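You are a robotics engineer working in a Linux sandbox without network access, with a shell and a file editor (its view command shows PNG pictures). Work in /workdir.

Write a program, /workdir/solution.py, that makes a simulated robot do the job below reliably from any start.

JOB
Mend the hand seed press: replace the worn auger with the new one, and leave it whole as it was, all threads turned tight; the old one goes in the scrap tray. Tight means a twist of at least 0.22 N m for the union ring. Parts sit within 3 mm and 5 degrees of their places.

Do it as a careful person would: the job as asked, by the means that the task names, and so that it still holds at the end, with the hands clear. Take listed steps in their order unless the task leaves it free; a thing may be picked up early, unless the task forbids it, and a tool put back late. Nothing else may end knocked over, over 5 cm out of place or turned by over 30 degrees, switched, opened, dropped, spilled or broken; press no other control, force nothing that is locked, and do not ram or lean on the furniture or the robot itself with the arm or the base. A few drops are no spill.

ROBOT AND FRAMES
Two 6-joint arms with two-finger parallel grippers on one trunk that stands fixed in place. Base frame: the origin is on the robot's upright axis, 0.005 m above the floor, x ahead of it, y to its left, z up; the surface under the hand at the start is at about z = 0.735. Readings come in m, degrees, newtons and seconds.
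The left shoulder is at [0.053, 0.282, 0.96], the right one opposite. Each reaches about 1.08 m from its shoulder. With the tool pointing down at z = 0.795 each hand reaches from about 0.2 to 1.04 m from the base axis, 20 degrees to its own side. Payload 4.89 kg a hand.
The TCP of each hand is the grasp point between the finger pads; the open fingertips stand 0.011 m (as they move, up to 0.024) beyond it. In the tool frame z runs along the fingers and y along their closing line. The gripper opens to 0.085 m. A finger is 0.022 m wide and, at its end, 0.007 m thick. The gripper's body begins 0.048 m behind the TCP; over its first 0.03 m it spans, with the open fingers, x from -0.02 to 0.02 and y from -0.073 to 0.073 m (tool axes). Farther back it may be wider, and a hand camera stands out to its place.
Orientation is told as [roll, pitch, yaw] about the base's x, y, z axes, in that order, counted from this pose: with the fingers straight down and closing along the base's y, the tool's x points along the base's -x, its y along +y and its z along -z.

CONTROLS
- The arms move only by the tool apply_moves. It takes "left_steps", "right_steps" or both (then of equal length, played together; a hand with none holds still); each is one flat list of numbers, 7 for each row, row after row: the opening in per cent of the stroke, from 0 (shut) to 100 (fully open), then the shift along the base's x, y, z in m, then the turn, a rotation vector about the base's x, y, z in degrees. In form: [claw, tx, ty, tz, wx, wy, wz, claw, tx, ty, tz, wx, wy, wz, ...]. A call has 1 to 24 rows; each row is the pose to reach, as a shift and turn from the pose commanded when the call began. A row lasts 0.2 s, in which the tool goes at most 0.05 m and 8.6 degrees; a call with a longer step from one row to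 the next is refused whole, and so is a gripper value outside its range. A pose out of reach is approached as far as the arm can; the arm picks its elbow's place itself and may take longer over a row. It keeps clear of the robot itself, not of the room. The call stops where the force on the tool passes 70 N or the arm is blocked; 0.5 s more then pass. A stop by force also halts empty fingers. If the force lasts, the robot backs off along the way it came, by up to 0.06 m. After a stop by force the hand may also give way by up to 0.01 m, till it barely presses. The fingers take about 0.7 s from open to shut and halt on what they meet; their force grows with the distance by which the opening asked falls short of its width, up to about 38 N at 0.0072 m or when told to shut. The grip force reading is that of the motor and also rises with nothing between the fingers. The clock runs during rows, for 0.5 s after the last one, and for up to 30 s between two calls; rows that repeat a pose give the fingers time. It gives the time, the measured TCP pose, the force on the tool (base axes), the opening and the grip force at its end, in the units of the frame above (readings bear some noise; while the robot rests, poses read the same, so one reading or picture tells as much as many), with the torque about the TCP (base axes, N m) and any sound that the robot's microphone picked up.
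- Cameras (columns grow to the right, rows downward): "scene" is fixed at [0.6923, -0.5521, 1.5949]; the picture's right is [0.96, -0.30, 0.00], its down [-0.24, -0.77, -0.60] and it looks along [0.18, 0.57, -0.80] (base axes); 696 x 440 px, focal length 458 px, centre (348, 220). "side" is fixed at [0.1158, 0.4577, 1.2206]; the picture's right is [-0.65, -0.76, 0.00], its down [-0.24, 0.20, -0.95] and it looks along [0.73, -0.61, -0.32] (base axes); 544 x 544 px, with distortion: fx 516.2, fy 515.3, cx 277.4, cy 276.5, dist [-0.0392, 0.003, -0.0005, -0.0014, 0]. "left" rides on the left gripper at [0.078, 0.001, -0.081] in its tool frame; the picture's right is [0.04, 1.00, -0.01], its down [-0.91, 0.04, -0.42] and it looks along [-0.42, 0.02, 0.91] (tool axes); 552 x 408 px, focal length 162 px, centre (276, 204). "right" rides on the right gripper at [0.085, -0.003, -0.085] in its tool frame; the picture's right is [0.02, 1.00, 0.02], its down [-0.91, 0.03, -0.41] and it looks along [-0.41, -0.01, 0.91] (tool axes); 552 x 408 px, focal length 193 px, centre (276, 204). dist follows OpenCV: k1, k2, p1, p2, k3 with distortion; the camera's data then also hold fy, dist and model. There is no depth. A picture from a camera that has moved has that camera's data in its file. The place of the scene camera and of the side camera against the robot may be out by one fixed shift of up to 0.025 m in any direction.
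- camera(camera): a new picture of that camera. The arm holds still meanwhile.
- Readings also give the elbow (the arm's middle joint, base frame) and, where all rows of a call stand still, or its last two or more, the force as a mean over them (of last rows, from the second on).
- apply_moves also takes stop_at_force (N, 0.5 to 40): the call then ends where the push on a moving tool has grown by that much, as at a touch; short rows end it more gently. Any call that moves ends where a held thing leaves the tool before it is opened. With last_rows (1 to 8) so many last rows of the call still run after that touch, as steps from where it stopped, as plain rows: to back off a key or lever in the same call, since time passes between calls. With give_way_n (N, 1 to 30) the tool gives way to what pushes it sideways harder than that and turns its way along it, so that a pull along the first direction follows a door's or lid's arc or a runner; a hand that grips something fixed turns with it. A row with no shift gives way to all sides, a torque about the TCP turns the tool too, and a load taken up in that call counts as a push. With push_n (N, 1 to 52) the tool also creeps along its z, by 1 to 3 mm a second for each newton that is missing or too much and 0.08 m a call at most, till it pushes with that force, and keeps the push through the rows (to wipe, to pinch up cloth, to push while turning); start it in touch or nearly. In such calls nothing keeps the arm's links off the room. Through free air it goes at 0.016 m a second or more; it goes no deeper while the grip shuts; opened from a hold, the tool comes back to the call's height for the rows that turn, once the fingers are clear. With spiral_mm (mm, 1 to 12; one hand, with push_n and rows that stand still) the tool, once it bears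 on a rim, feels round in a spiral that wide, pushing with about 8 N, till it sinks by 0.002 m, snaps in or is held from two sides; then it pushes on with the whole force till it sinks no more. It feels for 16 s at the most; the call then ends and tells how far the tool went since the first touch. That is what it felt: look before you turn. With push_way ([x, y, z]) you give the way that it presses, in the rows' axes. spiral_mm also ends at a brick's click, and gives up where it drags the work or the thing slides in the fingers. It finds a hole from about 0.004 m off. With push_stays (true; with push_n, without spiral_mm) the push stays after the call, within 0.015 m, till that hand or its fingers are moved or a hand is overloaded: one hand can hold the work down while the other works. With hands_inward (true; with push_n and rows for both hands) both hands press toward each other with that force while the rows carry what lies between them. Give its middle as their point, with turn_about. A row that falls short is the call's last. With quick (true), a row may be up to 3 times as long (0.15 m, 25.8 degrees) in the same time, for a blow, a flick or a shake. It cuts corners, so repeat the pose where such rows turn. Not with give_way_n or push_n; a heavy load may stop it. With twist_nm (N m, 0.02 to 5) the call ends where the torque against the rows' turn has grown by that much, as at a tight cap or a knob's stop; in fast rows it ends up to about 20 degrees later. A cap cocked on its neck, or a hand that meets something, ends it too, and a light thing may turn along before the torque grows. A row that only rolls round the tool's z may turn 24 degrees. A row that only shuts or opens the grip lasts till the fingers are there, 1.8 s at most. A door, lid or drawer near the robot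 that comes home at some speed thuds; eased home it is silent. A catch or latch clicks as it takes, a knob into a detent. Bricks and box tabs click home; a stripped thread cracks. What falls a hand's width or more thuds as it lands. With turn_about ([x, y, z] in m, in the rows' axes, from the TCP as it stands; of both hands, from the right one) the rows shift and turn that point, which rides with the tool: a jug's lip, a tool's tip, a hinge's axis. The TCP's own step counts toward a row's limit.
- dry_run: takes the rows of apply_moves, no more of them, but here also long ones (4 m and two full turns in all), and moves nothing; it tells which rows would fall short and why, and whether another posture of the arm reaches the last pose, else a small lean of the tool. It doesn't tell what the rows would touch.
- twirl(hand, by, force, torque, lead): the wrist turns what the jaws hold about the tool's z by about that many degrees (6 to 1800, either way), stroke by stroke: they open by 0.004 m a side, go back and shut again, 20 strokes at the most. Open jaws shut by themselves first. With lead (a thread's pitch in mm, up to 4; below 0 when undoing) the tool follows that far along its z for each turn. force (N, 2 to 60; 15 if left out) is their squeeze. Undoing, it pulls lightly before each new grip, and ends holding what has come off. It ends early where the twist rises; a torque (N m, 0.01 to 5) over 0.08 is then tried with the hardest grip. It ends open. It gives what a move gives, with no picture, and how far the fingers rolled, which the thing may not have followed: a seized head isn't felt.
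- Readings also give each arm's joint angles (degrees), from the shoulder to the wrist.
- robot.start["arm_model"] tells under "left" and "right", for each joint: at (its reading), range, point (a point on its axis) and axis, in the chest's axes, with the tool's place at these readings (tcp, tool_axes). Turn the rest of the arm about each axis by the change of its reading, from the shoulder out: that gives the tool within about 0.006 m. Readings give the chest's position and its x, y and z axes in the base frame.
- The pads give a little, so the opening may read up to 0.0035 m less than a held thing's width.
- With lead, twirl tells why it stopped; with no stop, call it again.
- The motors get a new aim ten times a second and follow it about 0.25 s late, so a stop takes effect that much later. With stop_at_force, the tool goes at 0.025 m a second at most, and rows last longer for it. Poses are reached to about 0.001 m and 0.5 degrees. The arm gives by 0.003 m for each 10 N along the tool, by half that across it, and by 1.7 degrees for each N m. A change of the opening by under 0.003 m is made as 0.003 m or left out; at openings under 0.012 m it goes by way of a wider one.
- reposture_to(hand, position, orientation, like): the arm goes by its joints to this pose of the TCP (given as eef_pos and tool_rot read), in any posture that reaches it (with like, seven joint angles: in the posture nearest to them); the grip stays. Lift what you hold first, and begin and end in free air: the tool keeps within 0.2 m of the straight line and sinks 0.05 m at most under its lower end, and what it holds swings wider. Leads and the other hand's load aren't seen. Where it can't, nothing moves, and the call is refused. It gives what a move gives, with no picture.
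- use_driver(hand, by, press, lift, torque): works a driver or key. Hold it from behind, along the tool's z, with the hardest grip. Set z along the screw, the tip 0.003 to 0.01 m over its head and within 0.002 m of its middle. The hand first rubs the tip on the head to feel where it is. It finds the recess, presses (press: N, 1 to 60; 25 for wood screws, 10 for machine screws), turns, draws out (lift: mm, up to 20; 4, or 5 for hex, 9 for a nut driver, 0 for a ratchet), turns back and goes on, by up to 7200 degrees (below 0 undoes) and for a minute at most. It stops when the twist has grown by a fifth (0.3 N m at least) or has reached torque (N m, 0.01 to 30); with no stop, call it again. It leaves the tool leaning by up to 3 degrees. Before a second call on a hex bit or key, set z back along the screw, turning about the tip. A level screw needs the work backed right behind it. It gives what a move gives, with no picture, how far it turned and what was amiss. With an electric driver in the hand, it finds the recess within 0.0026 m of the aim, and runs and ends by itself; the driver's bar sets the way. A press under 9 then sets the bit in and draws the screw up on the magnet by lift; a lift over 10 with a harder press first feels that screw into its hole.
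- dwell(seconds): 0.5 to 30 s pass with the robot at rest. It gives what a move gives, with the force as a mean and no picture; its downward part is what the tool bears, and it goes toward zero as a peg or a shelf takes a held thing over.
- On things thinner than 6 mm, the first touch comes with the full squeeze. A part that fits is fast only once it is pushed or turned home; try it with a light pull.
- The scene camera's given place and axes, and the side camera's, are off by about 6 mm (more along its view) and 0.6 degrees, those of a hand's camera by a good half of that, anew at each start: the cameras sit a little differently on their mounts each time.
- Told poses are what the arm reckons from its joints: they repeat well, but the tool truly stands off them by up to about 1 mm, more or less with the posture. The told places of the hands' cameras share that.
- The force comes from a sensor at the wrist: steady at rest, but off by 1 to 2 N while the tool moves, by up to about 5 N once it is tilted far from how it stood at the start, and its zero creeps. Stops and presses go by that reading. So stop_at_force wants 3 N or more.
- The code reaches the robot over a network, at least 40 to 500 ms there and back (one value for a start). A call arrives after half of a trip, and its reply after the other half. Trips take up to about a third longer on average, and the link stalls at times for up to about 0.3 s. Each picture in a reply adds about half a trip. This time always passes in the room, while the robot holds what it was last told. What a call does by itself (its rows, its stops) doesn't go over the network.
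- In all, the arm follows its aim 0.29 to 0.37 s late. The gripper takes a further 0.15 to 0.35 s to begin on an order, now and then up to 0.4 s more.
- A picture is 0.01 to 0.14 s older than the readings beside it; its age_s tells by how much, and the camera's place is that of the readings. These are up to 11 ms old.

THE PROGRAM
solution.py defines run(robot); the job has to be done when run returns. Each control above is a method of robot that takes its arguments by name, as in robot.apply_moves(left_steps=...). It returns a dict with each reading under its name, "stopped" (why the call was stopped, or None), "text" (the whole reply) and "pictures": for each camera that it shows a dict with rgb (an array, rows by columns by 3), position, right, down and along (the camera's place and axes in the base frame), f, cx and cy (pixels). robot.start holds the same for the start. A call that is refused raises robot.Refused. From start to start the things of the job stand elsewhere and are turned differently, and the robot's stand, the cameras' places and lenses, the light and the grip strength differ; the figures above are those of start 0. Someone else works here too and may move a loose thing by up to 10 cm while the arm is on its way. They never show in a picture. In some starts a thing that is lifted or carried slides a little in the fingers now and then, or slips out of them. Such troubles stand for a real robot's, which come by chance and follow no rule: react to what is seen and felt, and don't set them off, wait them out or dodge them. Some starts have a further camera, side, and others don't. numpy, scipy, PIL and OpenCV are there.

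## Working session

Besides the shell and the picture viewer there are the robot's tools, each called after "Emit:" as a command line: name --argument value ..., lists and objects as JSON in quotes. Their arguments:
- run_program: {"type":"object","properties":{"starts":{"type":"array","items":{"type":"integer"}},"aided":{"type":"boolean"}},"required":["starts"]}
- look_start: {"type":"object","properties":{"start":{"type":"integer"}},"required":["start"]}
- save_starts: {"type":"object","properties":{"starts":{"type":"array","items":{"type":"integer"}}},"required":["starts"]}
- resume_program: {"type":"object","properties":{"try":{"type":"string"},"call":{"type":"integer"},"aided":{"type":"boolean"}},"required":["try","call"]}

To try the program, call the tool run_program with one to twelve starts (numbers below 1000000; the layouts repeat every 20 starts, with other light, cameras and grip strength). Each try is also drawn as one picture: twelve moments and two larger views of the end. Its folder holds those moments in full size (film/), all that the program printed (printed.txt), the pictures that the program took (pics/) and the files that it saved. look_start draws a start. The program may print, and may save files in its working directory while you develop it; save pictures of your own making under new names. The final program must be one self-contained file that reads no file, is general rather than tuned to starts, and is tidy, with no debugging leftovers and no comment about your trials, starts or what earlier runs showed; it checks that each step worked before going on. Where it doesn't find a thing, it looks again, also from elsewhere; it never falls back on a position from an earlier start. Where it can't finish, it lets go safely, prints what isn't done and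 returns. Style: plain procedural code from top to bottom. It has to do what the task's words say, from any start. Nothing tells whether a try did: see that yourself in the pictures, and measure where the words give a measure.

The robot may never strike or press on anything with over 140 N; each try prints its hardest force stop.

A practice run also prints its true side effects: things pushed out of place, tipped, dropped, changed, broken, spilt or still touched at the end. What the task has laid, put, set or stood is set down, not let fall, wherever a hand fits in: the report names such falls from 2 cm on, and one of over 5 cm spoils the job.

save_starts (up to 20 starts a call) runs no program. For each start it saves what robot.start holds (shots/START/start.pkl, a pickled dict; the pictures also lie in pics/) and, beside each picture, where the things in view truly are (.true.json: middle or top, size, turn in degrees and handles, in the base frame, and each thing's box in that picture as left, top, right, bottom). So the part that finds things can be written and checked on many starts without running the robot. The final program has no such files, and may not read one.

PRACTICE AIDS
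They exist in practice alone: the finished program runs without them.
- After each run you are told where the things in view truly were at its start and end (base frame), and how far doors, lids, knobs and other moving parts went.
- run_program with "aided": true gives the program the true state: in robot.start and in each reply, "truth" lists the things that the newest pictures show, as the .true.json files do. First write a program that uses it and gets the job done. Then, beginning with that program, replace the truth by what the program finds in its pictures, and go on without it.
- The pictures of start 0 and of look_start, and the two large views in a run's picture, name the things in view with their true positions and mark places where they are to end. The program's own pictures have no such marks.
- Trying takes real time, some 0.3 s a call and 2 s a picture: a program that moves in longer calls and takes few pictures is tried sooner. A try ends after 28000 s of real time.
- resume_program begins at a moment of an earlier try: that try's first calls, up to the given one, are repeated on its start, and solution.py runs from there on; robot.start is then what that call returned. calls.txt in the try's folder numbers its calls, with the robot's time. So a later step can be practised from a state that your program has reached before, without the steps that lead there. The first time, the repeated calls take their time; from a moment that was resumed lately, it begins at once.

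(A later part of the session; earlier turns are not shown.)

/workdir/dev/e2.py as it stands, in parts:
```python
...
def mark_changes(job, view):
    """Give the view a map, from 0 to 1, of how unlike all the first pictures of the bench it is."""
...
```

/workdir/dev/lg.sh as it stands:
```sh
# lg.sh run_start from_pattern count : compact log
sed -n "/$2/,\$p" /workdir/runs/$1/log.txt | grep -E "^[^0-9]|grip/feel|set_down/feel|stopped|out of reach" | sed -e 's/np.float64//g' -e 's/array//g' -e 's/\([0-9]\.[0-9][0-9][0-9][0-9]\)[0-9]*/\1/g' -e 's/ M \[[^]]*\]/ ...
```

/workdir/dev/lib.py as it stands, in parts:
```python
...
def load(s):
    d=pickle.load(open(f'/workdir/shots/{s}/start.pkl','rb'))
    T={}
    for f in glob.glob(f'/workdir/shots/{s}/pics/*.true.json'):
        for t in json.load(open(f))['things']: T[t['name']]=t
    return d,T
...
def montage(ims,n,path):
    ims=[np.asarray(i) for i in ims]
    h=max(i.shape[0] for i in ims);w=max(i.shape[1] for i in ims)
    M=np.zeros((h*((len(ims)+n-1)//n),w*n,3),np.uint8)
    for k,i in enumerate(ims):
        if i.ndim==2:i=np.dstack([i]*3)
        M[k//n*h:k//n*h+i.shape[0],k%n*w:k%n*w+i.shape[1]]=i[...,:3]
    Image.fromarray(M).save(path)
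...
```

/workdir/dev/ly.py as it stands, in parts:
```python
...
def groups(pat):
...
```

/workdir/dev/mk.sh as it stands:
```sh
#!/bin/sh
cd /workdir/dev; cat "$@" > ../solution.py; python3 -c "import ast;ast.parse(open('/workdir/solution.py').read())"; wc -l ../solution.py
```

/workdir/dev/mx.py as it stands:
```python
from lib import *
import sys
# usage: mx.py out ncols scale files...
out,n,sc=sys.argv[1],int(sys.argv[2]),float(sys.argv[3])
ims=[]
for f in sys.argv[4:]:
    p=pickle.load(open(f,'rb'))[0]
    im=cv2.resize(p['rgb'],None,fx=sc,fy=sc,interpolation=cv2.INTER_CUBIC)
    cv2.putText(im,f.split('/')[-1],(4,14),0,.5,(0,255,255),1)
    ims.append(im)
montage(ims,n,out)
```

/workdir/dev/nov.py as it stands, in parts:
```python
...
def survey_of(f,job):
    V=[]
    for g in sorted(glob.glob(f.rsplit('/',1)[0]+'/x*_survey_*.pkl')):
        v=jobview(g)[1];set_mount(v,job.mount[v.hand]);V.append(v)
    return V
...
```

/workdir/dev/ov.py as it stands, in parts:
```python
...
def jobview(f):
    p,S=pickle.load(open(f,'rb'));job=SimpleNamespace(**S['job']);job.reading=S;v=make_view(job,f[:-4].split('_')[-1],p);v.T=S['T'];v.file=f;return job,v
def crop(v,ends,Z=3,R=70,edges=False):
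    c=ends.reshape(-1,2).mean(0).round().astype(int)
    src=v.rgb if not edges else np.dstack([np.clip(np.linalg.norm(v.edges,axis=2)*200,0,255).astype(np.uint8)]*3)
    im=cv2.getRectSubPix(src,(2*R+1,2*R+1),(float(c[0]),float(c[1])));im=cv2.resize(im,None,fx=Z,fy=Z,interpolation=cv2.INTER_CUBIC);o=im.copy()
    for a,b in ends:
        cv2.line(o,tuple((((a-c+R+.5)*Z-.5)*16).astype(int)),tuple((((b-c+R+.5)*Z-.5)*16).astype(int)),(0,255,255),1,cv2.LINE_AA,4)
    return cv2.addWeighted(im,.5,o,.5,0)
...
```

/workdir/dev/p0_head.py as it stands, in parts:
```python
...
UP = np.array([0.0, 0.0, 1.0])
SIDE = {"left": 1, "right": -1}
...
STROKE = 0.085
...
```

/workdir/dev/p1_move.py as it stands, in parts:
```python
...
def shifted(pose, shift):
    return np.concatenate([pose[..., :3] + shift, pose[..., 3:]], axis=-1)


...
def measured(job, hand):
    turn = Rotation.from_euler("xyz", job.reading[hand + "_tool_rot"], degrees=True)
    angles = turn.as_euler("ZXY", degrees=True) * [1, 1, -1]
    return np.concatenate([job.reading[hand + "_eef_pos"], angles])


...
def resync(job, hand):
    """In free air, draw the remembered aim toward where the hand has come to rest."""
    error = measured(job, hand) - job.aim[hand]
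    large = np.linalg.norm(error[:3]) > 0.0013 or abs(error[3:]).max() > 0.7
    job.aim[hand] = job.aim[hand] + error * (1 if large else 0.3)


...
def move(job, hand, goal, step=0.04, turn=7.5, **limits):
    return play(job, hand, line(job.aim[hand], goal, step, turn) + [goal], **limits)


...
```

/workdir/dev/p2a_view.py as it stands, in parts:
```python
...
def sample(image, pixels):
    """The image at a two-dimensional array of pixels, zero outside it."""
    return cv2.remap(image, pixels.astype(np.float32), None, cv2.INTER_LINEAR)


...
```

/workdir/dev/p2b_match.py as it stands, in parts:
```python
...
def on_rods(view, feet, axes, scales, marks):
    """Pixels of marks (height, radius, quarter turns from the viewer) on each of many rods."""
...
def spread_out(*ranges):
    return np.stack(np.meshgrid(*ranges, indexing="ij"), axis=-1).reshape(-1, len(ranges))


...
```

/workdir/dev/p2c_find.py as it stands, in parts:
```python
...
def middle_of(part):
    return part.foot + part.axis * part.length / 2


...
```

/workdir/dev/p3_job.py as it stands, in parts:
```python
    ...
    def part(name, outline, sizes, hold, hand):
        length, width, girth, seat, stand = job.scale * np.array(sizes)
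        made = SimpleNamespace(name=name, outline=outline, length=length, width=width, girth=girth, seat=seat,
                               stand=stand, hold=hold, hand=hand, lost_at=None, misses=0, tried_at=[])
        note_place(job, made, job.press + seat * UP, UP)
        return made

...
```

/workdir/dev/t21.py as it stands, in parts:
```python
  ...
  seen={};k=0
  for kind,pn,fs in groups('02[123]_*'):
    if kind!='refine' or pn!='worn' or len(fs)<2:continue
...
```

```bash
cd /workdir; sh dev/lg.sh 024_start1 "DROP" 90 170 | grep -v plan_grip | sed -n 4,60p; grep -n -B6 -A12 "CHANGED 623.7" runs/024_start1/log.txt | sed -e 's/  */ /g' | cut -c1-330
```

```text
# refine_part [0.17] new auger False [ 92.2 152. 57.2] tilt 0.9/99
# spot_part [0.55 0.79 0.62] new auger [ 1.6 10.4 4.6] tilt 101.5/99
# refine_part [0.51] new auger True [-0.1 0. -1.2] tilt 99.6/99
# refine_part [0.51] new auger True [ 0.3 -0.9 -0.9] tilt 100.0/99
# reach_round_lying [] True [ 0.0423 89.9153 0.0125]
 INHAND first 478.1 new auger [-24. -0.2 12.2] tilt 99 yaw 26.0 tool [ 0.6976 0.0082 0.8673 -80.3823 -0.0984 -10.2 ] gap 0.0216
# check_hold [0.41] new auger hold [-39.6 39.9 6.6] err [ 1. 0.1 -0.6] 99
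Trouble: the new auger needs another grip to be stood on the press
 INHAND CHANGED 489.7 new auger [-23.9 0.3 15. ] tilt 95 yaw 9.0 tool [ 0.5086 0.0968 0.8861 -89.8 0. -0.2 ] gap 0.0216
206 493.5 l set_down/feel/play [0.5088, 0.0966, 0.8256] [0.0, 0.2, -89.8] F [-0.1, -1.4, -2.0] g 0.0216 25.0
207 499.0 l set_down/feel/play [0.5095, 0.0969, 0.7665] [0.1, -0.5, -89.9] F [-0.1, -1.7, -2.3] g 0.0216 25.0 row 23 : TOUCH t
# refine_part [0.7] new auger True [ 0.4 -0.5 -0.8] tilt 90.1/90
219 527.2 l reach_round_lying/feel/play [0.509, 0.0497, 0.7676] [0.2, 26.8, -90.8] F [-1.3, -1.7, 2.0] g 0.0385 0.1 row 24 : TOUCH t
222 531.8 l reach_round_lying/feel/play [0.5092, 0.0492, 0.7685] [0.2, 26.8, -90.8] F [-1.8, -0.5, 1.7] g 0.0263 0.1 row 3 : TOUCH th
# reach_round_lying [] True [ 0.0821 63.2979 0.0184]
 INHAND first 539.8 new auger [14.5 -0.4 25.1] tilt 90 yaw -1.0 tool [ 0.509 0.0488 0.8589 -90.8899 0.1787 -26.7001] gap 0.0216
# check_hold [0.3] new auger hold [ 0.2 13.3 12.6] err [ 0.5 0.6 -0.6] 90
# free_sweep [] left [-74. 36.]
# check_hold [0.3] new auger hold [ 0.2 13.3 12.6] err [-0.7 -0.1 1.1] 2
233 558.5 l lower_onto_press/feel/play [0.6646, 0.0886, 0.889] [-0.4, -63.2, -73.7] F [-1.7, -5.1, -2.3] g 0.0216 24.4 row 18 : TOUCH t
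235 579.4 l lower_onto_press/feel/play [0.6618, 0.0891, 0.8602] [5.6, -64.4, -79.0] F [5.3, -7.0, -0.4] g 0.0216 24.4 row 3 : TOUCH th
# lower_onto_press [] True 10.9
240 591.2 l fit_new_auger/feel/play [0.6525, 0.0747, 0.8493] [-0.1, -63.9, -10.0] F [-2.4, -1.7, 2.0] g 0.022 24.9 row 4 : TOUCH th
# refine_part [0.34] new auger True [ 7.1 -2.9 -0. ] tilt 0.1/0
# check_hold [0.46] barrel hold [-0.7 -0.1 0.8] err [-0.1 -0.2 -0.1] 0
253 623.7 r lower_onto_press/feel/play [0.6644, 0.0728, 0.8768] [-0.5, -49.7, 18.0] F [3.1, -11.2, 0.8] g 0.0324 24.8 stops so far: 1, the hardest at 70 N row 11 : the fo
 INHAND CHANGED 623.7 press barrel [-0.2 -0.2 6.1] tilt 1 yaw -113.0 tool [ 0.6644 0.0728 0.8768 17.6187 -0.3234 49.7011] gap 0.0324
254 631.3 r refit_barrel/lower_onto_press/play [0.6664, 0.0683, 0.8726] [5.4, -49.6, 14.6] F [-2.1, 0.9, -1.5] g 0.032 23.9 the right tool went since the first touch: [0.
255 632.8 r lower_onto_press/feel/play [0.6663, 0.0683, 0.8726] [5.4, -49.6, 14.6] F [-0.6, 1.1, -1.6] g 0.032 24.7 stops so far: 1, the hardest at 70 N row 3 : TOUCH t
257 651.8 r lower_onto_press/feel/play [0.665, 0.0684, 0.8717] [5.2, -50.8, 12.6] F [-1.0, 1.3, -0.6] g 0.032 25.1 stops so far: 1, the hardest at 70 N row 3 : TOUCH t
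# lower_onto_press [] True 3.9
# read_slots [] -0.2 -10.8 0.2 -28.0
# free_sweep [] right [-25. 85.]
# wind_up_ring [] True -3
# ring_rise [0.38] -0.4
# read_slots [] -0.1 -13.1 -1.1 -29.0
# refine_part [0.93] worn auger True [0.6 0.5 0. ] tilt 89.9/90
# find_tray [0.53] True [ 1.1 -0.2 0.2] -0.2
The press is mended.
299-249 612.1 r hover_over_press/travel/play [0.6655, 0.0717, 1.0058] [-0.2, -49.7, 17.3] F [-1.5, 1.0, -3.5] M [-0.04, 0.18, -0.13] g 0.032 24.4
300-250 612.1 PIC 48 hover_over_press right
301-# check_hold [0.46] barrel hold [-0.7 -0.1 0.8] err [-0.1 -0.2 -0.1] 0
302-251 615.0 r refit_barrel/lower_onto_press/play [0.6654, 0.0728, 0.9756] [-0.2, -49.7, 17.3] F [-0.7, 0.6, -2.8] M [-0.05, 0.32, -0.08] g 0.032 24.1
303-252 620.7 r lower_onto_press/feel/play [0.6656, 0.0724, 0.9046] [-0.2, -49.7, 17.3] F [-1.0, 0.3, -3.2] M [-0.01, 0.26, -0.09] g 0.032 24.8
304-253 623.7 r lower_onto_press/feel/play [0.6644, 0.0728, 0.8768] [-0.5, -49.7, 18.0] F [3.1, -11.2, 0.8] M [-0.48, -0.01, -0.15] g 0.0324 24.8 stops so far: 1, the hardest at 70 N stopped in row 11 (right hand): the force on the tool passed its limit at 70 N (the readings are from after the stop); the commanded pose is now th
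305: INHAND CHANGED 623.7 press barrel [-0.2 -0.2 6.1] tilt 1 yaw -113.0 tool [ 0.6644 0.0728 0.8768 17.6187 -0.3234 49.7011] gap 0.0324
306-254 631.3 r refit_barrel/lower_onto_press/play [0.6664, 0.0683, 0.8726] [5.4, -49.6, 14.6] F [-2.1, 0.9, -1.5] M [-0.13, 0.22, -0.07] g 0.032 23.9 the right tool went since the first touch: [0.002, -0.0046, -0.0044] stops so far: 1, the hardest at 70 N stopped in row 2 (right hand): it sank and bears again, or is held from t
307-255 632.8 r lower_onto_press/feel/play [0.6663, 0.0683, 0.8726] [5.4, -49.6, 14.6] F [-0.6, 1.1, -1.6] M [-0.12, 0.2, -0.05] g 0.032 24.7 stops so far: 1, the hardest at 70 N stopped in row 3 (right hand): TOUCH t
308-256 650.4 r refit_barrel/lower_onto_press/play [0.6649, 0.0685, 0.8716] [5.4, -50.8, 12.6] F [8.1, 1.1, 4.0] M [-0.34, -0.2, -0.05] g 0.032 24.8 the right tool went since the first touch: [-0.0014, 0.0004, -0.0006] stops so far: 1, the hardest at 70 N
309-257 651.8 r lower_onto_press/feel/play [0.665, 0.0684, 0.8717] [5.2, -50.8, 12.6] F [-1.0, 1.3, -0.6] M [-0.05, 0.17, -0.1] g 0.032 25.1 stops so far: 1, the hardest at 70 N stopped in row 3 (right hand): TOUCH t
310-258 669.4 r refit_barrel/lower_onto_press/play [0.6645, 0.0702, 0.8712] [3.8, -52.5, 15.4] F [10.3, -8.5, 4.7] M [-0.61, -0.12, -0.11] g 0.032 25.0 the right tool went since the first touch: [-0.0008, 0.0018, -0.0009] stops so far: 1, the hardest at 70 N
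311-# lower_onto_press [] True 3.9
312-259 672.5 r square_barrel/set_jaws/play [0.6647, 0.0702, 0.8713] [3.6, -52.5, 15.6] F [-0.7, 1.1, 2.0] M [-0.07, 0.33, -0.12] g 0.0637 0.0 stops so far: 1, the hardest at 70 N
313-260 672.5 PIC 49 square_barrel right
314-# read_slots [] -0.2 -10.8 0.2 -28.0
315-261 674.5 r release/set_jaws/play [0.6647, 0.0702, 0.8713] [3.6, -52.5, 15.6] F [-0.8, 1.0, 2.0] M [-0.06, 0.3, -0.12] g 0.0637 0.0 stops so far: 1, the hardest at 70 N
316-262 676.9 r refit_barrel/release/play [0.6003, 0.0532, 0.9166] [5.9, -51.7, 13.9] F [0.0, 0.4, 1.3] M [0.02, 0.29, -0.04] g 0.0637 0.2 stops so far: 1, the hardest at 70 N
317-# free_sweep [] right [-25. 85.]
```

```bash
cd /workdir; sh dev/lg.sh 024_start12 "DROP" 60 150 | grep -v plan_grip | sed -n 1,30p; for r in runs/024_*; do grep -A3 "fit_new_auger left\|fit_new_auger right" $r/log.txt | grep "^#"; done
```

```text
DROP ('worn auger', 'travel', 3)
 INHAND CHANGED 277.8 worn auger [ 74.7 -585. 224.5] tilt 90 yaw -84.0 tool [ 0.776 0.0969 0.9631 7.5079 -0.4542 40.8016] gap 0.062
 INHAND CHANGED 279.8 worn auger [ 687.3 -806.8 675.5] tilt 90 yaw -56.0 tool [ 0.7762 0.0968 0.963 7.4079 -0.4542 40.8016] gap 0.0
Trouble: the worn auger slipped out of the fingers
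 MOVED 281.8 worn auger [0.803, -0.721, 0.009] [0.766, -0.666, 0.009] -56.0 124.0 90
# refine_part [0.09] worn auger False [ 46.8 789.8 813. ] tilt 0.3/90
# spot_part [0.68 0.67 0.65] worn auger [ 20.6 948.7 806. ] tilt 0.0/90
# refine_part [0.33] worn auger False [ 20.6 948.7 806. ] tilt 0.0/90
# spot_part [0.46 0.64 0.57] worn auger [-91. 490. 760.] tilt 89.7/90
# refine_part [0.46] worn auger False [-91. 490. 760.] tilt 89.7/90
# spot_part [0.39 0.58 0.5 ] worn auger [-26.6 446. 753.1] tilt 90.0/90
# refine_part [0.53] worn auger False [-26.6 446. 753.1] tilt 90.0/90
# spot_part [0.43 0.51 0.51] worn auger [ 39.4 982. 806. ] tilt 0.0/90
# refine_part [0.31] worn auger False [ 39.4 982. 806. ] tilt 0.0/90
Trouble: the left hand cannot find the worn auger within its reach
# spot_part [0.71 0.67 0.66] worn auger [ 20.9 948.4 806. ] tilt 0.0/90
# refine_part [0.3] worn auger False [ 20.9 948.4 806. ] tilt 0.0/90
# spot_part [0.46 0.63 0.58] worn auger [-90.7 490.7 761.1] tilt 90.6/90
# refine_part [0.29] worn auger False [-90.7 490.7 761.1] tilt 90.6/90
# spot_part [0.4 0.58 0.49] worn auger [-33.1 446.1 753.6] tilt 90.1/90
# refine_part [0.49] worn auger False [-33.1 446.1 753.6] tilt 90.1/90
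# spot_part [0.43 0.5 0.49] worn auger [ 39.4 982. 806. ] tilt 0.0/90
# refine_part [0.32] worn auger False [ 39.4 982. 806. ] tilt 0.0/90
Trouble: the left hand cannot find the worn auger within its reach
# refine_part [0.09] worn auger False [ 46.8 789.8 813. ] tilt 0.3/90
# spot_part [0.7 0.67 0.65] worn auger [ 20.9 948.4 806. ] tilt 0.0/90
# refine_part [0.31] worn auger False [ 20.9 948.4 806. ] tilt 0.0/90
# spot_part [0.45 0.67 0.56] worn auger [-91.2 492.2 760.7] tilt 90.0/90
# refine_part [0.47] worn auger False [-91.2 492.2 760.7] tilt 90.0/90
# spot_part [0.39 0.59 0.49] worn auger [-33.4 442.2 750.3] tilt 90.0/90
# refine_part [0.34] new auger True [ 7.1 -2.9 -0. ] tilt 0.1/0
# refine_part [0.32] new auger True [ 4.1 -0.1 -1.4] tilt 0.6/0
# refine_part [0.27] new auger True [ 4.6 -2.1  2.9] tilt 0.1/0
# refine_part [0.35] new auger True [ 0.5 -1.8  3.5] tilt 0.3/0
# refine_part [0.39] new auger True [-3.  -0.2 -1.8] tilt 0.4/0
# refine_part [0.35] new auger True [ 5.4 -2.4  0.4] tilt 0.4/0
```

```bash
cd /workdir; for r in runs/0*; do [ -f $r/log.txt ] && grep -H "refit_barrel/lower_onto_press.*first touch" $r/log.txt | head -1 | cut -c1-200; done; echo; grep -l "refit_barrel/lower_onto" runs/*/log.txt | wc -l;  grep -B3 -A4 "CHANGED 456.0" runs/016_start14/log.txt | sed -e 's/  */ /g' | cut -c1-260;  grep -B4 -A2 "CHANGED 460.6" runs/017_start14/log.txt | sed -e 's/  */ /g' | cut -c1-260; grep -l "stops so far" runs/*/log.txt | tr '\n' ' '
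```

```text
runs/016_start14/log.txt:187 473.5 r refit_barrel/lower_onto_press [0.7997, 0.1521, 0.8545] [-1.7, -49.4, 29.9] F [10.6, 9.9, 4.6] M [0.33, -0.15, 0.02] g 0.0297 30.1 the right tool went since the fir
runs/024_start1/log.txt:254 631.3 r refit_barrel/lower_onto_press/play [0.6664, 0.0683, 0.8726] [5.4, -49.6, 14.6] F [-2.1, 0.9, -1.5] M [-0.13, 0.22, -0.07] g 0.032 23.9 the right tool went since the

36
184 447.4 r refit_barrel/lower_onto_press [0.8006, 0.1527, 0.9544] [0.0, -49.9, 34.0] F [0.6, -0.8, -3.5] M [0.12, 0.06, 0.13] g 0.0304 31.1
185 453.2 r refit_barrel/lower_onto_press/feel [0.8004, 0.1525, 0.8837] [0.0, -49.9, 34.0] F [0.8, 0.4, -4.1] M [0.08, -0.04, 0.02] g 0.0304 31.0
186 456.0 r refit_barrel/lower_onto_press/feel [0.8022, 0.1511, 0.8577] [0.4, -50.0, 32.8] F [-2.8, 11.9, -4.6] M [0.55, 0.16, 0.08] g 0.0297 31.0 stopped in row 10 (right hand): TOUCH 
 INHAND CHANGED 456.0 press barrel [ 0.8 -0.2 3.3] tilt 1 yaw -103.0 tool [ 0.8022 0.1511 0.8577 33.1064 0.2571 50.0007] gap 0.0297
187 473.5 r refit_barrel/lower_onto_press [0.7997, 0.1521, 0.8545] [-1.7, -49.4, 29.9] F [10.6, 9.9, 4.6] M [0.33, -0.15, 0.02] g 0.0297 30.1 the right tool went since the first touch: [-0.0023, 0.001, -0.0017]
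188 475.0 r refit_barrel/lower_onto_press/feel [0.7998, 0.1521, 0.8544] [-1.6, -49.5, 29.9] F [2.0, 1.0, -0.8] M [0.06, 0.03, 0.02] g 0.0297 30.6 stopped in row 4 (right hand): TOUCH t
# lower_onto_press [] True 2.5
189 476.8 r refit_barrel/release/set_jaws [0.7998, 0.1522, 0.8543] [-1.6, -49.5, 29.9] F [0.7, 0.2, -0.2] M [0.07, 0.01, 0.02] g 0.0612 0.1
190 455.2 r refit_barrel/lower_onto_press/feel [0.798, 0.1524, 0.8839] [-0.3, -49.8, 17.6] F [0.5, -0.1, -4.3] M [0.1, -0.05, 0.03] g 0.0299 30.5
191 458.7 r refit_barrel/lower_onto_press/feel [0.7982, 0.1525, 0.8532] [-0.3, -49.7, 17.6] F [1.7, 0.3, -1.3] M [0.06, 0.1, 0.04] g 0.0297 30.5 stopped in row 14 (right hand): TOUCH 
# lower_onto_press [] True 1.2
192 460.6 r refit_barrel/square_barrel/set_jaws [0.7982, 0.1525, 0.8532] [-0.4, -49.7, 17.6] F [1.3, 0.1, 0.8] M [0.03, 0.15, 0.03] g 0.0612 0.0
 INHAND CHANGED 460.6 press barrel [-3. -0.3 5.3] tilt 0 yaw -87.0 tool [ 0.7982 0.1525 0.8532 17.2949 -0.2587 49.7007] gap 0.0612
193 460.6 PIC 31 square_barrel right
# read_slots [] 0.3 -12.0 0.0 0.0
runs/020_start18/log.txt runs/023_start11/log.txt runs/024_start1/log.txt 
```

```bash
cd /workdir/dev; python mx.py /tmp/a.png 2 1.0 ../runs/024_start1/x04[6-9]*; sed -n '/^23[3-9] /p;/^24[0-5] /p' ../runs/024_start1/log.txt | sed -e 's/  */ /g' | cut -c1-250
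```

```text
233 558.5 l lower_onto_press/feel/play [0.6646, 0.0886, 0.889] [-0.4, -63.2, -73.7] F [-1.7, -5.1, -2.3] M [0.35, -0.11, 0.37] g 0.0216 24.4 stopped in row 18 (left hand): TOUCH t
234 578.0 l fit_new_auger/lower_onto_press/play [0.6619, 0.089, 0.8602] [5.4, -64.1, -79.0] F [9.1, -8.7, 4.3] M [-0.05, -0.02, 0.35] g 0.0216 24.7 the left tool went since the first touch: [-0.0027, 0.0007, -0.0012]
235 579.4 l lower_onto_press/feel/play [0.6618, 0.0891, 0.8602] [5.6, -64.4, -79.0] F [5.3, -7.0, -0.4] M [0.11, -0.08, 0.32] g 0.0216 24.4 stopped in row 3 (left hand): TOUCH th
236 581.9 l fit_new_auger/play [0.6585, 0.0874, 0.8603] [0.9, -63.0, -59.0] F [1.3, -3.6, 2.4] M [0.39, -0.28, 0.48] g 0.0216 24.7
237 584.5 l fit_new_auger/play [0.6562, 0.0836, 0.8592] [0.0, -63.3, -42.1] F [-1.6, -0.5, 3.7] M [0.52, -0.17, 0.55] g 0.0216 24.0
238 587.0 l fit_new_auger/play [0.6547, 0.0791, 0.8551] [-0.5, -63.0, -25.7] F [-1.1, 0.1, 0.7] M [0.71, 0.09, 0.51] g 0.0216 24.8
239 589.5 l fit_new_auger/play [0.6527, 0.0748, 0.8516] [0.0, -63.7, -10.2] F [-2.6, -0.6, 1.4] M [0.46, 0.18, 0.35] g 0.022 24.8
240 591.2 l fit_new_auger/feel/play [0.6525, 0.0747, 0.8493] [-0.1, -63.9, -10.0] F [-2.4, -1.7, 2.0] M [0.32, 0.1, 0.32] g 0.022 24.9 stopped in row 4 (left hand): TOUCH th
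241 594.5 l fit_new_auger/play [0.653, 0.0772, 0.8496] [-0.5, -63.1, -18.3] F [-2.0, -1.1, 1.7] M [0.47, 0.09, 0.46] g 0.022 24.6
242 596.2 l release/set_jaws/play [0.6539, 0.0768, 0.8496] [-0.6, -63.1, -18.2] F [-2.7, -3.2, 2.4] M [0.35, 0.14, 0.47] g 0.0529 0.0
243 598.5 l fit_new_auger/release/play [0.586, 0.0994, 0.8854] [-0.6, -63.1, -18.2] F [-2.3, -3.7, 1.0] M [0.35, 0.0, 0.5] g 0.0529 0.1
244 598.5 PIC 46 fit_new_auger left
245 602.5 l park/travel/play [0.4999, 0.4189, 1.0424] [-0.4, 0.3, 0.1] F [-0.6, -1.6, -0.2] M [0.25, -0.08, -0.02] g 0.0529 0.0
```

View /tmp/a.png

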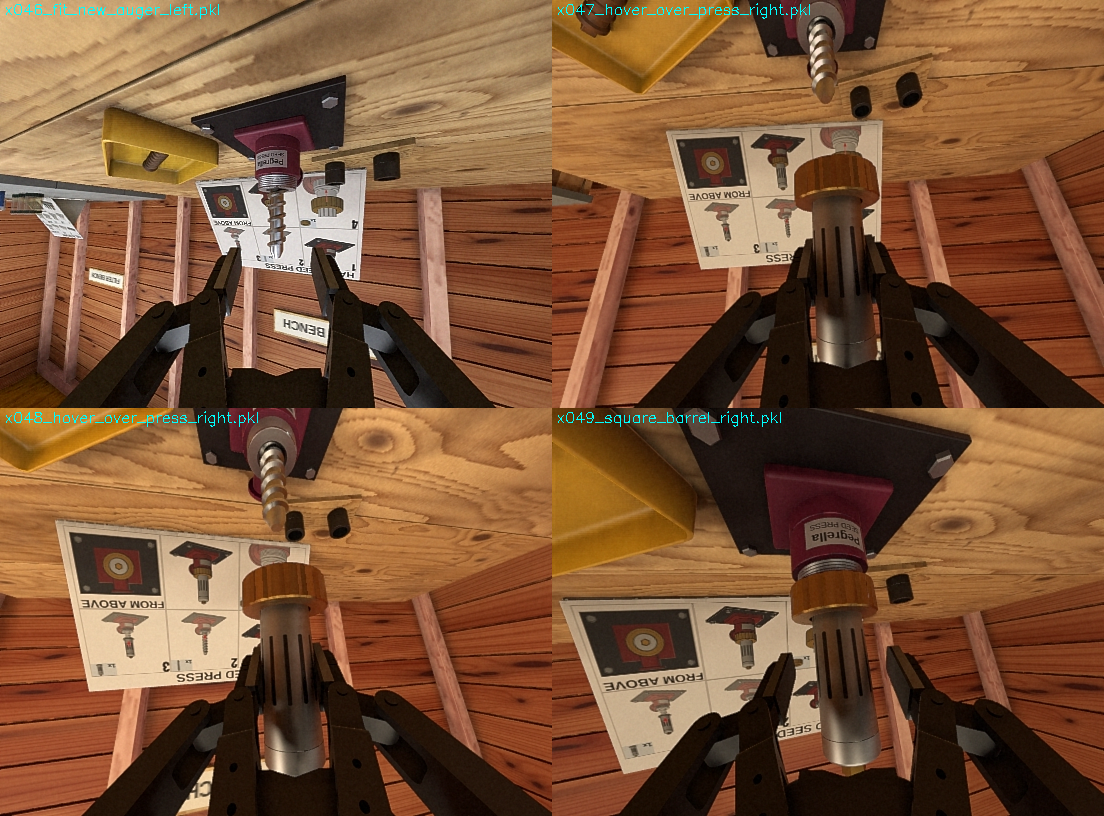

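```bash
cd /workdir/dev; cat > e7.py <<'E'

def run(robot):
    job=SimpleNamespace(robot=robot,reading=dict(robot.start),load=dict.fromkeys(SIDE),opening={'right':0,'left':STROKE})
    job.aim={'right':measured(job,'right')}
    h='right';top=job.aim[h].copy();rng=np.random.default_rng(1);np.set_printoptions(precision=1,suppress=True,linewidth=200)
    for k in range(36):
        off=np.append(rng.uniform(-.0013,.0013,2)*(k>2),0);step=(.003,.001)[k%2 if k>2 else 0]
        if k: move(job,h,shifted(top,off-.018*UP),.01)
        s=move(job,h,shifted(top,off-.05*UP),step,stop_at_force=8)
        r=job.reading;m=measured(job,h)
        print(k,step,off[:2]*1000,(m-top)*[1e3,1e3,1e3,1,1,1],r['right_ft_force'],r['right_wrist_torque'],'' if s and "row's line" in s else s)
        job.aim[h]=m;move(job,h,shifted(m,.019*UP),.005);resync(job,h)
E
./mk.sh p0_head.py p1_move.py e7.py; grep -n "^25[0-4]" ../runs/024_start1/calls.txt | cut -c1-120
```

```text
314 ../solution.py
250:250 612.4 s camera
251:251 615.0 s apply_moves
252:252 620.7 s apply_moves
253:253 623.7 s apply_moves
254:254 631.3 s apply_moves
```

Emit:
resume_program --try "024_start1" --call 252

```text
start 1: the program ran to its end; ended at 829 s after 107 calls; force stops 0; side effects: sp barrel is still touched; picture: runs/025_start1/film.png
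truly, at the start (base frame, m): new auger middle [0.792, 0.14, 0.82], turned -179.0 degrees; press barrel middle [0.669, 0.072, 0.867], turned -88.0 degrees; union ring middle [0.669, 0.072, 0.814], turned -88.0 degrees; scrap top [0.665, -0.125, 0.746], turned -63.0 degrees; scrap tray middle [0.665, -0.125, 0.76], turned -63.0 degrees
truly, at the end (base frame, m): new auger middle [0.669, 0.073, 0.826], turned 3.0 degrees; press barrel middle [0.667, 0.073, 0.887], turned -86.0 degrees; union ring middle [0.668, 0.072, 0.834], turned -176.0 degrees; worn auger middle [0.662, -0.127, 0.757], turned 27.0 degrees; scrap top [0.664, -0.125, 0.746], turned -63.0 degrees; auger holder middle [0.782, 0.176, 0.765], turned -75.0 degrees; scrap tray middle [0.664, -0.125, 0.76], turned -63.0 degrees; press leaflet middle [0.968, -0.023, 0.885], turned -89.0 degrees
8  -0.1 -26.    0.1   0.1  -0. ] [-0.9, 0.6, 0.1] [0.01, 0.29, -0.08] 
11 0.001 [-0.   1.2] [ -0.2   0.6 -25.1  -0.5  -0.1   0.1] [-0.8, 0.0, -1.4] [-0.05, 0.25, -0.08] 
12 0.003 [1.2 0.6] [  1.1   0.5 -24.2   0.1  -0.1   0.1] [-1.1, 0.9, -0.8] [-0.03, 0.23, -0.11] 
13 0.001 [ 0.1 -0.6] [ -0.1  -0.5 -23.9   0.1   0.1   0.1] [-0.7, 0.4, -1.5] [0.01, 0.27, -0.05] 
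14 0.003 [-0.9  1.2] [ -0.2   0.5 -23.7  -0.1  -0.1   0.2] [1.6, -1.0, -0.5] [-0.1, 0.24, -0.1] 
15 0.001 [ 0. -1.] [ -0.4  -0.5 -23.5   0.   -0.   -0.1] [-0.5, 0.3, -0.6] [0.0, 0.32, -0.06] 
16 0.003 [0.3 0.7] [  0.9   0.6 -20.2   0.   -0.1  -0.2] [-0.6, -0.1, -1.1] [-0.02, 0.28, -0.09] 
17 0.001 [0.3 1.1] [  0.3   0.7 -19.2   0.   -0.1  -0.2] [-0.7, -0.2, -1.2] [-0.05, 0.28, -0.09] 
18 0.003 [-1.2  0.1] [ -0.7  -0.1 -18.3  -0.1   0.    0.5] [0.8, -1.2, -1.3] [-0.05, 0.15, -0.07] 
19 0.001 [-0.1 -1.1] [ -0.4  -0.7 -18.5  -0.1   0.1  -0.5] [-1.4, 0.2, -0.8] [0.01, 0.27, -0.06] 
20 0.003 [0.4 0.9] [  0.4   0.6 -18.1  -0.    0.1   0.2] [-1.1, 0.4, -1.1] [-0.02, 0.27, -0.09] 
21 0.001 [ 0.2 -0.6] [  0.2  -0.4 -18.4   0.5   0.1   0.1] [-1.1, 0.7, -1.6] [0.0, 0.2, -0.1] 
22 0.003 [0.9 0. ] [  0.7   0.2 -18.5  -0.1  -0.   -0.1] [-1.0, -0.2, -0.9] [0.05, 0.26, -0.02] 
23 0.001 [0.  0.7] [  0.3   0.7 -18.6   0.   -0.   -0.1] [-0.5, 0.5, -1.4] [-0.02, 0.22, -0.11] 
24 0.003 [-0.9  0.8] [ -0.5   0.4 -17.8  -0.1  -0.3   0.2] [0.4, -0.6, -1.3] [-0.03, 0.1, -0.09] 
25 0.001 [0.5 0.7] [  0.1   0.5 -18.1  -0.    0.1  -0.3] [-0.7, 0.1, 0.2] [-0.03, 0.33, -0.06] 
26 0.003 [-0.8  0.8] [ -0.7   0.6 -17.2  -0.   -0.2   0.1] [0.1, 0.0, -1.2] [-0.01, 0.29, -0.04] 
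27 0.001 [-0.8 -1.1] [ -0.9  -0.6 -17.4   0.    0.2  -0.2] [-1.4, 0.6, -0.2] [-0.04, 0.24, -0.12] 
28 0.003 [0.9 0.9] [  1.1   0.8 -17.3   0.   -0.1   0.1] [-1.6, 0.3, -1.2] [-0.05, 0.26, -0.11] 
29 0.001 [ 1.  -0.1] [  0.8  -0.2 -17.4   0.   -0.1   0.1] [-1.4, 1.0, -0.7] [-0.07, 0.25, -0.14] 
30 0.003 [-0.6 -1.3] [ -0.6  -1.4 -16.9   0.    0.3  -0.1] [-1.4, 0.0, -0.5] [0.02, 0.29, -0.03] 
31 0.001 [0.4 0.6] [  0.    0.4 -16.5   0.   -0.1   0.2] [-1.0, 0.9, 0.4] [-0.04, 0.33, -0.1] 
32 0.003 [ 0.9 -0.6] [  0.8  -0.4 -16.2  -0.    0.1   0.1] [-0.5, 0.4, -0.2] [0.0, 0.3, -0.04] 
33 0.001 [-0.7  0.4] [  0.1   0.2 -16.5   0.   -0.   -0.2] [-0.1, 0.6, -0.2] [0.0, 0.21, -0.09] 
34 0.003 [0.8 1.2] [  0.4   0.8 -16.5  -0.1  -0.1  -0.1] [-0.9, 0.1, -1.4] [-0.1, 0.21, -0.15] 
35 0.001 [-0.9 -0. ] [ -1.    0.1 -16.1  -0.1  -0.1  -0.1] [-1.2, 0.7, 0.3] [0.0, 0.2, -0.12]
```

```bash
cd /workdir; head -12 runs/025_start1/printed.txt; for r in runs/02[0-4]*; do grep -B1 "# lower_onto_press" $r/log.txt | tail -2 | tr '\n' ' '| sed -e 's/  */ /g' -e 's/^[^F]*F/F/' -e 's/g 0.*in row/row/' | cut -c1-140; echo; done | grep . | head -40
```

```text
0 0.003 [0. 0.] [  0.8   0.  -36.1   0.    0.    0. ] [-1.0, 0.7, -1.4] [0.01, 0.24, -0.09] 
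1 0.003 [-0.  0.] [  0.    0.1 -36.1   0.    0.    0. ] [-1.4, 0.8, -1.5] [-0.03, 0.16, -0.12] 
2 0.003 [-0. -0.] [ -0.4  -0.3 -36.   -0.    0.1   0.1] [-1.4, 0.8, -1.1] [-0.02, 0.18, -0.1] 
3 0.001 [ 0.9 -0.2] [  0.8   0.  -35.1  -0.    0.1   0.1] [-1.3, 0.7, -0.2] [-0.03, 0.25, -0.08] 
4 0.003 [ 0.1 -1.2] [  0.8  -1.4 -34.1  -0.1  -0.3  -0.3] [-0.8, 0.8, -1.8] [-0.02, 0.24, -0.08] 
5 0.001 [0.7 0.1] [  0.2   0.2 -32.5  -0.1   0.1   0.3] [-0.8, 0.8, -0.8] [-0.04, 0.29, -0.1] 
6 0.003 [-0.4  0.7] [  0.    0.2 -30.6   0.1   0.1   0.1] [-0.4, 0.0, -1.5] [-0.01, 0.19, -0.07] 
7 0.001 [-0.5 -0.1] [ -0.8  -0.3 -27.6   0.1  -0.1  -0.2] [-1.0, 1.2, 0.0] [-0.07, 0.3, -0.16] 
8 0.003 [-1.  -0.3] [ -0.5   0.  -27.4   0.1  -0.1  -0.2] [-0.9, 0.9, -1.4] [-0.04, 0.22, -0.13] 
9 0.001 [-0.8 -0.6] [ -1.   -0.9 -26.9   0.2   0.1  -0. ] [-1.0, 0.9, -0.9] [0.01, 0.26, -0.09] 
10 0.003 [ 0.7 -0.6] [  0.8  -0.1 -26.    0.1   0.1  -0. ] [-0.9, 0.6, 0.1] [0.01, 0.29, -0.08] 
11 0.001 [-0.   1.2] [ -0.2   0.6 -25.1  -0.5  -0.1   0.1] [-0.8, 0.0, -1.4] [-0.05, 0.25, -0.08] 
F [-0.4, 1.9, -1.9] M [-0.12, -0.05, -0.19] row 16 (right hand): TOUCH # lower_onto_press [] True 0.6 
F [-1.5, -0.4, -1.5] M [0.08, -0.05, 0.0] row 16 (right hand): TOUCH # lower_onto_press [] True 0.3 
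F [-1.1, 1.4, -3.6] M [-0.21, -0.34, -0.13] row 15 (right hand): TOUCH # lower_onto_press [] True 0.2 
F [2.3, 3.8, -1.2] M [-0.3, 0.34, -0.36] row 13 (right hand): TOUCH # lower_onto_press [] True 0.0 
F [-1.1, 1.8, -1.7] M [-0.17, 0.01, -0.2] row 16 (right hand): TOUCH # lower_onto_press [] True 0.1 
F [1.3, -0.3, -1.4] M [0.05, 0.23, 0.11] row 16 (right hand): TOUCH # lower_onto_press [] True 0.6 
F [0.4, 0.0, 0.7] M [0.03, 0.07, 0.01] row 5 (left hand): TOUCH th # lower_onto_press [] True 8.6 
F [-1.2, 0.0, -1.3] M [-0.05, 0.0, -0.03] row 16 (right hand): TOUCH # lower_onto_press [] True 0.7 
F [-0.1, 1.2, -2.3] M [-0.08, 0.05, -0.15] row 16 (right hand): TOUCH # lower_onto_press [] True 0.4 
F [-0.9, 0.0, 0.4] M [-0.19, 0.11, -0.03] row 15 (right hand): TOUCH # lower_onto_press [] True 0.0 
F [-1.6, -1.5, 0.7] M [0.0, 0.16, 0.11] row 14 (right hand): TOUCH # lower_onto_press [] True -0.1 
F [1.0, 1.6, -0.7] M [-0.13, 0.26, -0.16] row 16 (right hand): TOUCH # lower_onto_press [] True -0.5 
F [10.3, -8.5, 4.7] M [-0.61, -0.12, -0.11] g 0.032 25.0 the right tool went since the first touch: [-0.0008, 0.0018, -0.0009] stops so far:
F [0.2, 0.2, -2.5] M [-0.01, 0.02, -0.01] row 16 (right hand): TOUCH # lower_onto_press [] True 1.2 
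F [1.6, 2.4, -3.4] M [-0.2, -0.07, -0.15] row 16 (right hand): TOUCH # lower_onto_press [] True 0.3 
F [-2.0, -0.4, -1.3] M [0.03, 0.01, 0.19] row 15 (right hand): TOUCH # lower_onto_press [] True 0.6 
F [1.0, 1.4, -1.7] M [-0.05, 0.0, -0.04] row 14 (right hand): TOUCH # lower_onto_press [] True -0.0 
F [-1.1, 0.0, -2.3] M [0.03, -0.03, -0.02] row 17 (right hand): TOUCH # lower_onto_press [] True 0.1 
```

```bash
cd /workdir; grep -n "worn auger True" -B8 runs/024_start12/log.txt | grep -E "PIC|refine" | sed -n 8,22p | cut -c1-150; cd dev; sed -i "s/groups('02\[123\]_\*')/groups(sys.argv[2])/" t21.py; export OMP_NUM_THREADS=1; python t21.py 0 '024_*' > o0.txt 2>&1 & python t21.py 1 '024_*' > o1.txt 2>&1; wait; sort o0.txt o1.txt
```

```text
323-268 689.9 PIC 89 look_over left
325-270 692.1 PIC 90 look_over left
327-272 694.4 PIC 91 look_over left
328:# refine_part [0.58] worn auger True [-42.7 442.1 751.5] tilt 89.9/90
550-463 1088.9 PIC 123 look_over right
553-465 1103.8 PIC 124 look_over right
555-467 1105.8 PIC 125 look_over right
557-469 1107.8 PIC 126 look_over right
558:# refine_part [0.57] worn auger True [  5.2 569.1 740.4] tilt 91.2/90
561-471 1111.7 PIC 127 look_over right
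563-473 1113.7 PIC 128 look_over right
565-475 1115.7 PIC 129 look_over right
566:# refine_part [0.6] worn auger True [  8.8 547.8 740.1] tilt 90.0/90
617-516 1220.6 PIC 144 look_over right
620-518 1253.1 PIC 145 look_over right
024_start1 x052 tray d0   7 err   1 s 0.93 ch 0.48 rust 1.50 fl 0.25
024_start11 x026      d0   1 err   1 s 0.85 ch 0.48 rust 1.29 fl 0.17
024_start11 x051 tray d0  41 err   1 s 0.72 ch 0.45 rust 1.27 fl 0.20
024_start12 x032      d0 909 err 919 s 0.46 ch 0.30 rust 2.32 fl 0.12
024_start12 x118      d0 982 err 973 s 0.41 ch 0.22 rust 1.61 fl 0.12
024_start12 x124      d0 950 err 934 s 0.57 ch 0.31 rust 1.77 fl 0.07
024_start12 x127      d0 934 err 921 s 0.60 ch 0.32 rust 1.75 fl 0.06
024_start12 x157      d0 913 err 911 s 0.49 ch 0.37 rust 1.77 fl 0.11
024_start12 x163      d0 896 err 896 s 0.52 ch 0.28 rust 1.76 fl 0.08
024_start12 x220      d0 862 err 866 s 0.46 ch 0.28 rust 1.88 fl 0.06
024_start13 x032      d0   3 err   2 s 0.83 ch 0.44 rust 1.17 fl 0.36
024_start13 x055 tray d0   1 err   1 s 0.75 ch 0.37 rust 1.20 fl 0.26
024_start14 x036 tray d0   7 err   1 s 0.77 ch 0.43 rust 1.07 fl 0.22
024_start2 x043 tray d0   8 err   2 s 0.87 ch 0.43 rust 1.21 fl 0.33
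```

```bash
cd /workdir/dev; cat > t24.py <<'E'
from t21 import *
ims=[]
for f in sys.argv[1:]:
    job,v=jobview(f);p=job.worn;job.survey=survey_of(f,job);mark_changes(job,v)
    e=on_rods(v,p.foot[None],p.axis[None],job.scale,p.outline)[0]
    ims.append(crop(v,e,Z=2,R=80));v.rgb=np.dstack([(v.change*255).astype(np.uint8)]*3);ims.append(crop(v,e,Z=2,R=80))
montage(ims,4,'/tmp/a.png')
E
python t24.py ../runs/024_start12/x{090,128,158,164}_* ../runs/024_start14/x037* ../runs/024_start11/x027*
```

```text
(no output)
```

View /tmp/a.png

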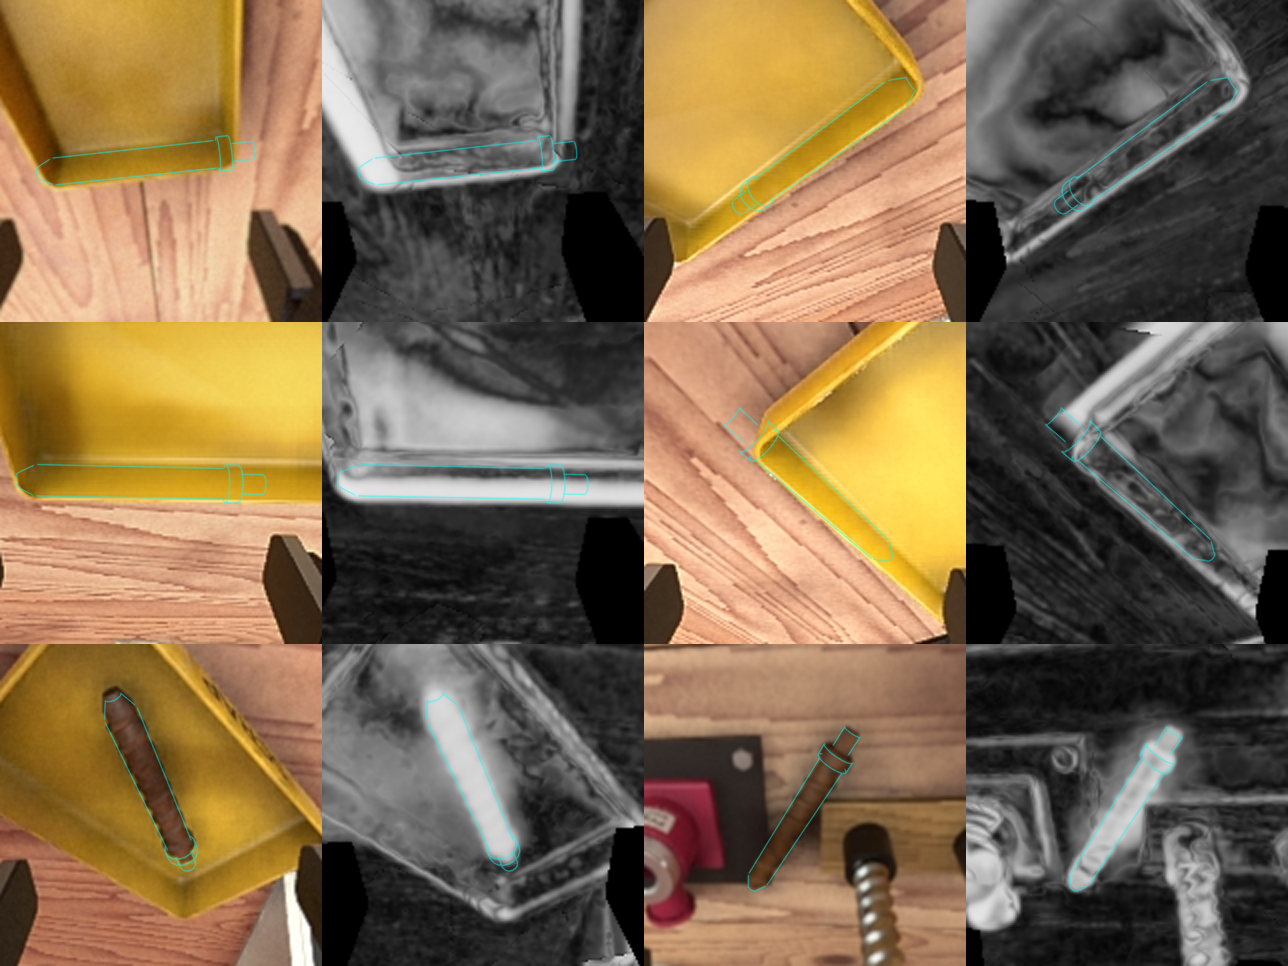

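```bash
cd /workdir/dev; cat > t25.py <<'E'
from t21 import *
marks = spread_out(np.arange(.015, 0.125, 0.001), [0.008], np.linspace(-0.5, 0.5, 5))
R={};seen=set()
for kind,pn,fs in groups('02[0-4]_*')+groups('01[68]_*'):
    if kind!='refine' or len(fs)<2:continue
    p,S=pickle.load(open(fs[-1],'rb'));part=S['job'][pn];c=np.array(S['T'][pn+' auger']['centre']) if pn+' auger' in S['T'] else None
    if c is None: continue
    key=(fs[0].split('/')[-2],pn,tuple(np.round(middle_of(part)/.04)))
    if key in seen:continue
    seen.add(key);job,v=jobview(fs[-1]);d=np.linalg.norm(middle_of(part)-c)
    if .02<d<.08:continue
    a=part.axis;ft=(c if d<.02 else middle_of(part))-a*part.length/2;o=[]
    for f in fs:
        v=jobview(f)[1];x=np.log(sample(v.rgb,on_rods(v,ft[None],a[None],job.scale,marks))[0]+5.);g=x.mean(1);m=np.median(v.grey[v.clear>0])
        o.append([np.median(x[:,0]-x[:,2]),np.median(x[:,0]-x[:,1]),np.median(x[:,1]-x[:,2]),np.median(2*x[:,1]-x[:,2]-x[:,0]),np.percentile(g,95)-m,np.median(x[:,0])-m,np.median(x[:,1])-m])
    R.setdefault((pn,d<.02),[]).append(np.mean(o,0))
print('R-B R-G G-B 2G-R-B gloss R G')
for k,r in R.items():
    r=np.array(r);print(k,len(r));print(np.percentile(r,[0,10,50,90,100],axis=0).round(2))
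print(np.array(R['worn',False]).round(2))
E
OMP_NUM_THREADS=1 python t25.py
```

```text
R-B R-G G-B 2G-R-B gloss R G
('new', np.True_) 18
[[ 0.11  0.09  0.03 -0.13  0.11 -0.27 -0.42]
 [ 0.16  0.1   0.05 -0.05  0.29 -0.24 -0.42]
 [ 0.31  0.14  0.13 -0.02  0.48 -0.11 -0.3 ]
 [ 0.49  0.25  0.24  0.04  0.56  0.01 -0.18]
 [ 0.53  0.29  0.27  0.04  0.57  0.03 -0.07]]
('new', np.False_) 20
[[ 0.13  0.04  0.08 -0.25 -0.73 -0.83 -0.99]
 [ 0.51  0.14  0.24  0.02 -0.53 -0.57 -0.96]
 [ 0.81  0.24  0.56  0.38 -0.02 -0.01 -0.26]
 [ 2.07  0.46  1.61  1.16  0.16  0.14 -0.07]
 [ 2.61  0.53  2.35  2.09  0.62  0.53  0.49]]
('worn', np.False_) 16
[[ 0.2   0.14  0.04 -0.1  -0.73 -0.92 -1.06]
 [ 1.03  0.18  0.76  0.52 -0.62 -0.41 -0.72]
 [ 1.86  0.3   1.56  1.25 -0.32 -0.05 -0.32]
 [ 2.7   0.37  2.44  2.18 -0.06  0.16 -0.13]
 [ 2.73  0.42  2.47  2.22  0.1   0.32  0.13]]
('worn', np.True_) 32
[[ 0.75  0.28  0.32 -0.25 -0.78 -0.7  -1.18]
 [ 0.78  0.39  0.37 -0.1  -0.74 -0.64 -1.1 ]
 [ 0.94  0.44  0.49  0.   -0.6  -0.45 -0.93]
 [ 1.15  0.57  0.61  0.17 -0.48 -0.36 -0.8 ]
 [ 1.17  0.63  0.71  0.25  0.2  -0.33 -0.7 ]]
[[ 0.2   0.14  0.04 -0.1   0.1  -0.92 -1.06]
 [ 0.51  0.17  0.31  0.13 -0.05 -0.66 -0.87]
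 [ 2.72  0.25  2.47  2.22 -0.73 -0.12 -0.36]
 [ 2.06  0.36  1.72  1.39 -0.33 -0.09 -0.45]
 [ 2.68  0.25  2.43  2.18 -0.71 -0.07 -0.31]
 [ 2.64  0.42  2.19  1.75 -0.36 -0.11 -0.52]
 [ 2.12  0.19  1.93  1.74 -0.3   0.32  0.13]
 [ 2.73  0.27  2.45  2.18 -0.53  0.02 -0.25]
 [ 2.02  0.38  1.64  1.25 -0.54 -0.16 -0.57]
 [ 1.88  0.31  1.56  1.25 -0.37 -0.06 -0.37]
 [ 1.68  0.3   1.38  1.08 -0.39 -0.03 -0.33]
 [ 1.56  0.29  1.25  0.94 -0.07  0.1  -0.19]
 [ 1.65  0.3   1.36  1.1  -0.21  0.14 -0.17]
 [ 1.83  0.27  1.56  1.28 -0.18  0.18 -0.08]
 [ 1.56  0.32  1.2   0.91 -0.31  0.04 -0.27]
 [ 1.77  0.34  1.43  1.1  -0.31  0.04 -0.3 ]]
```

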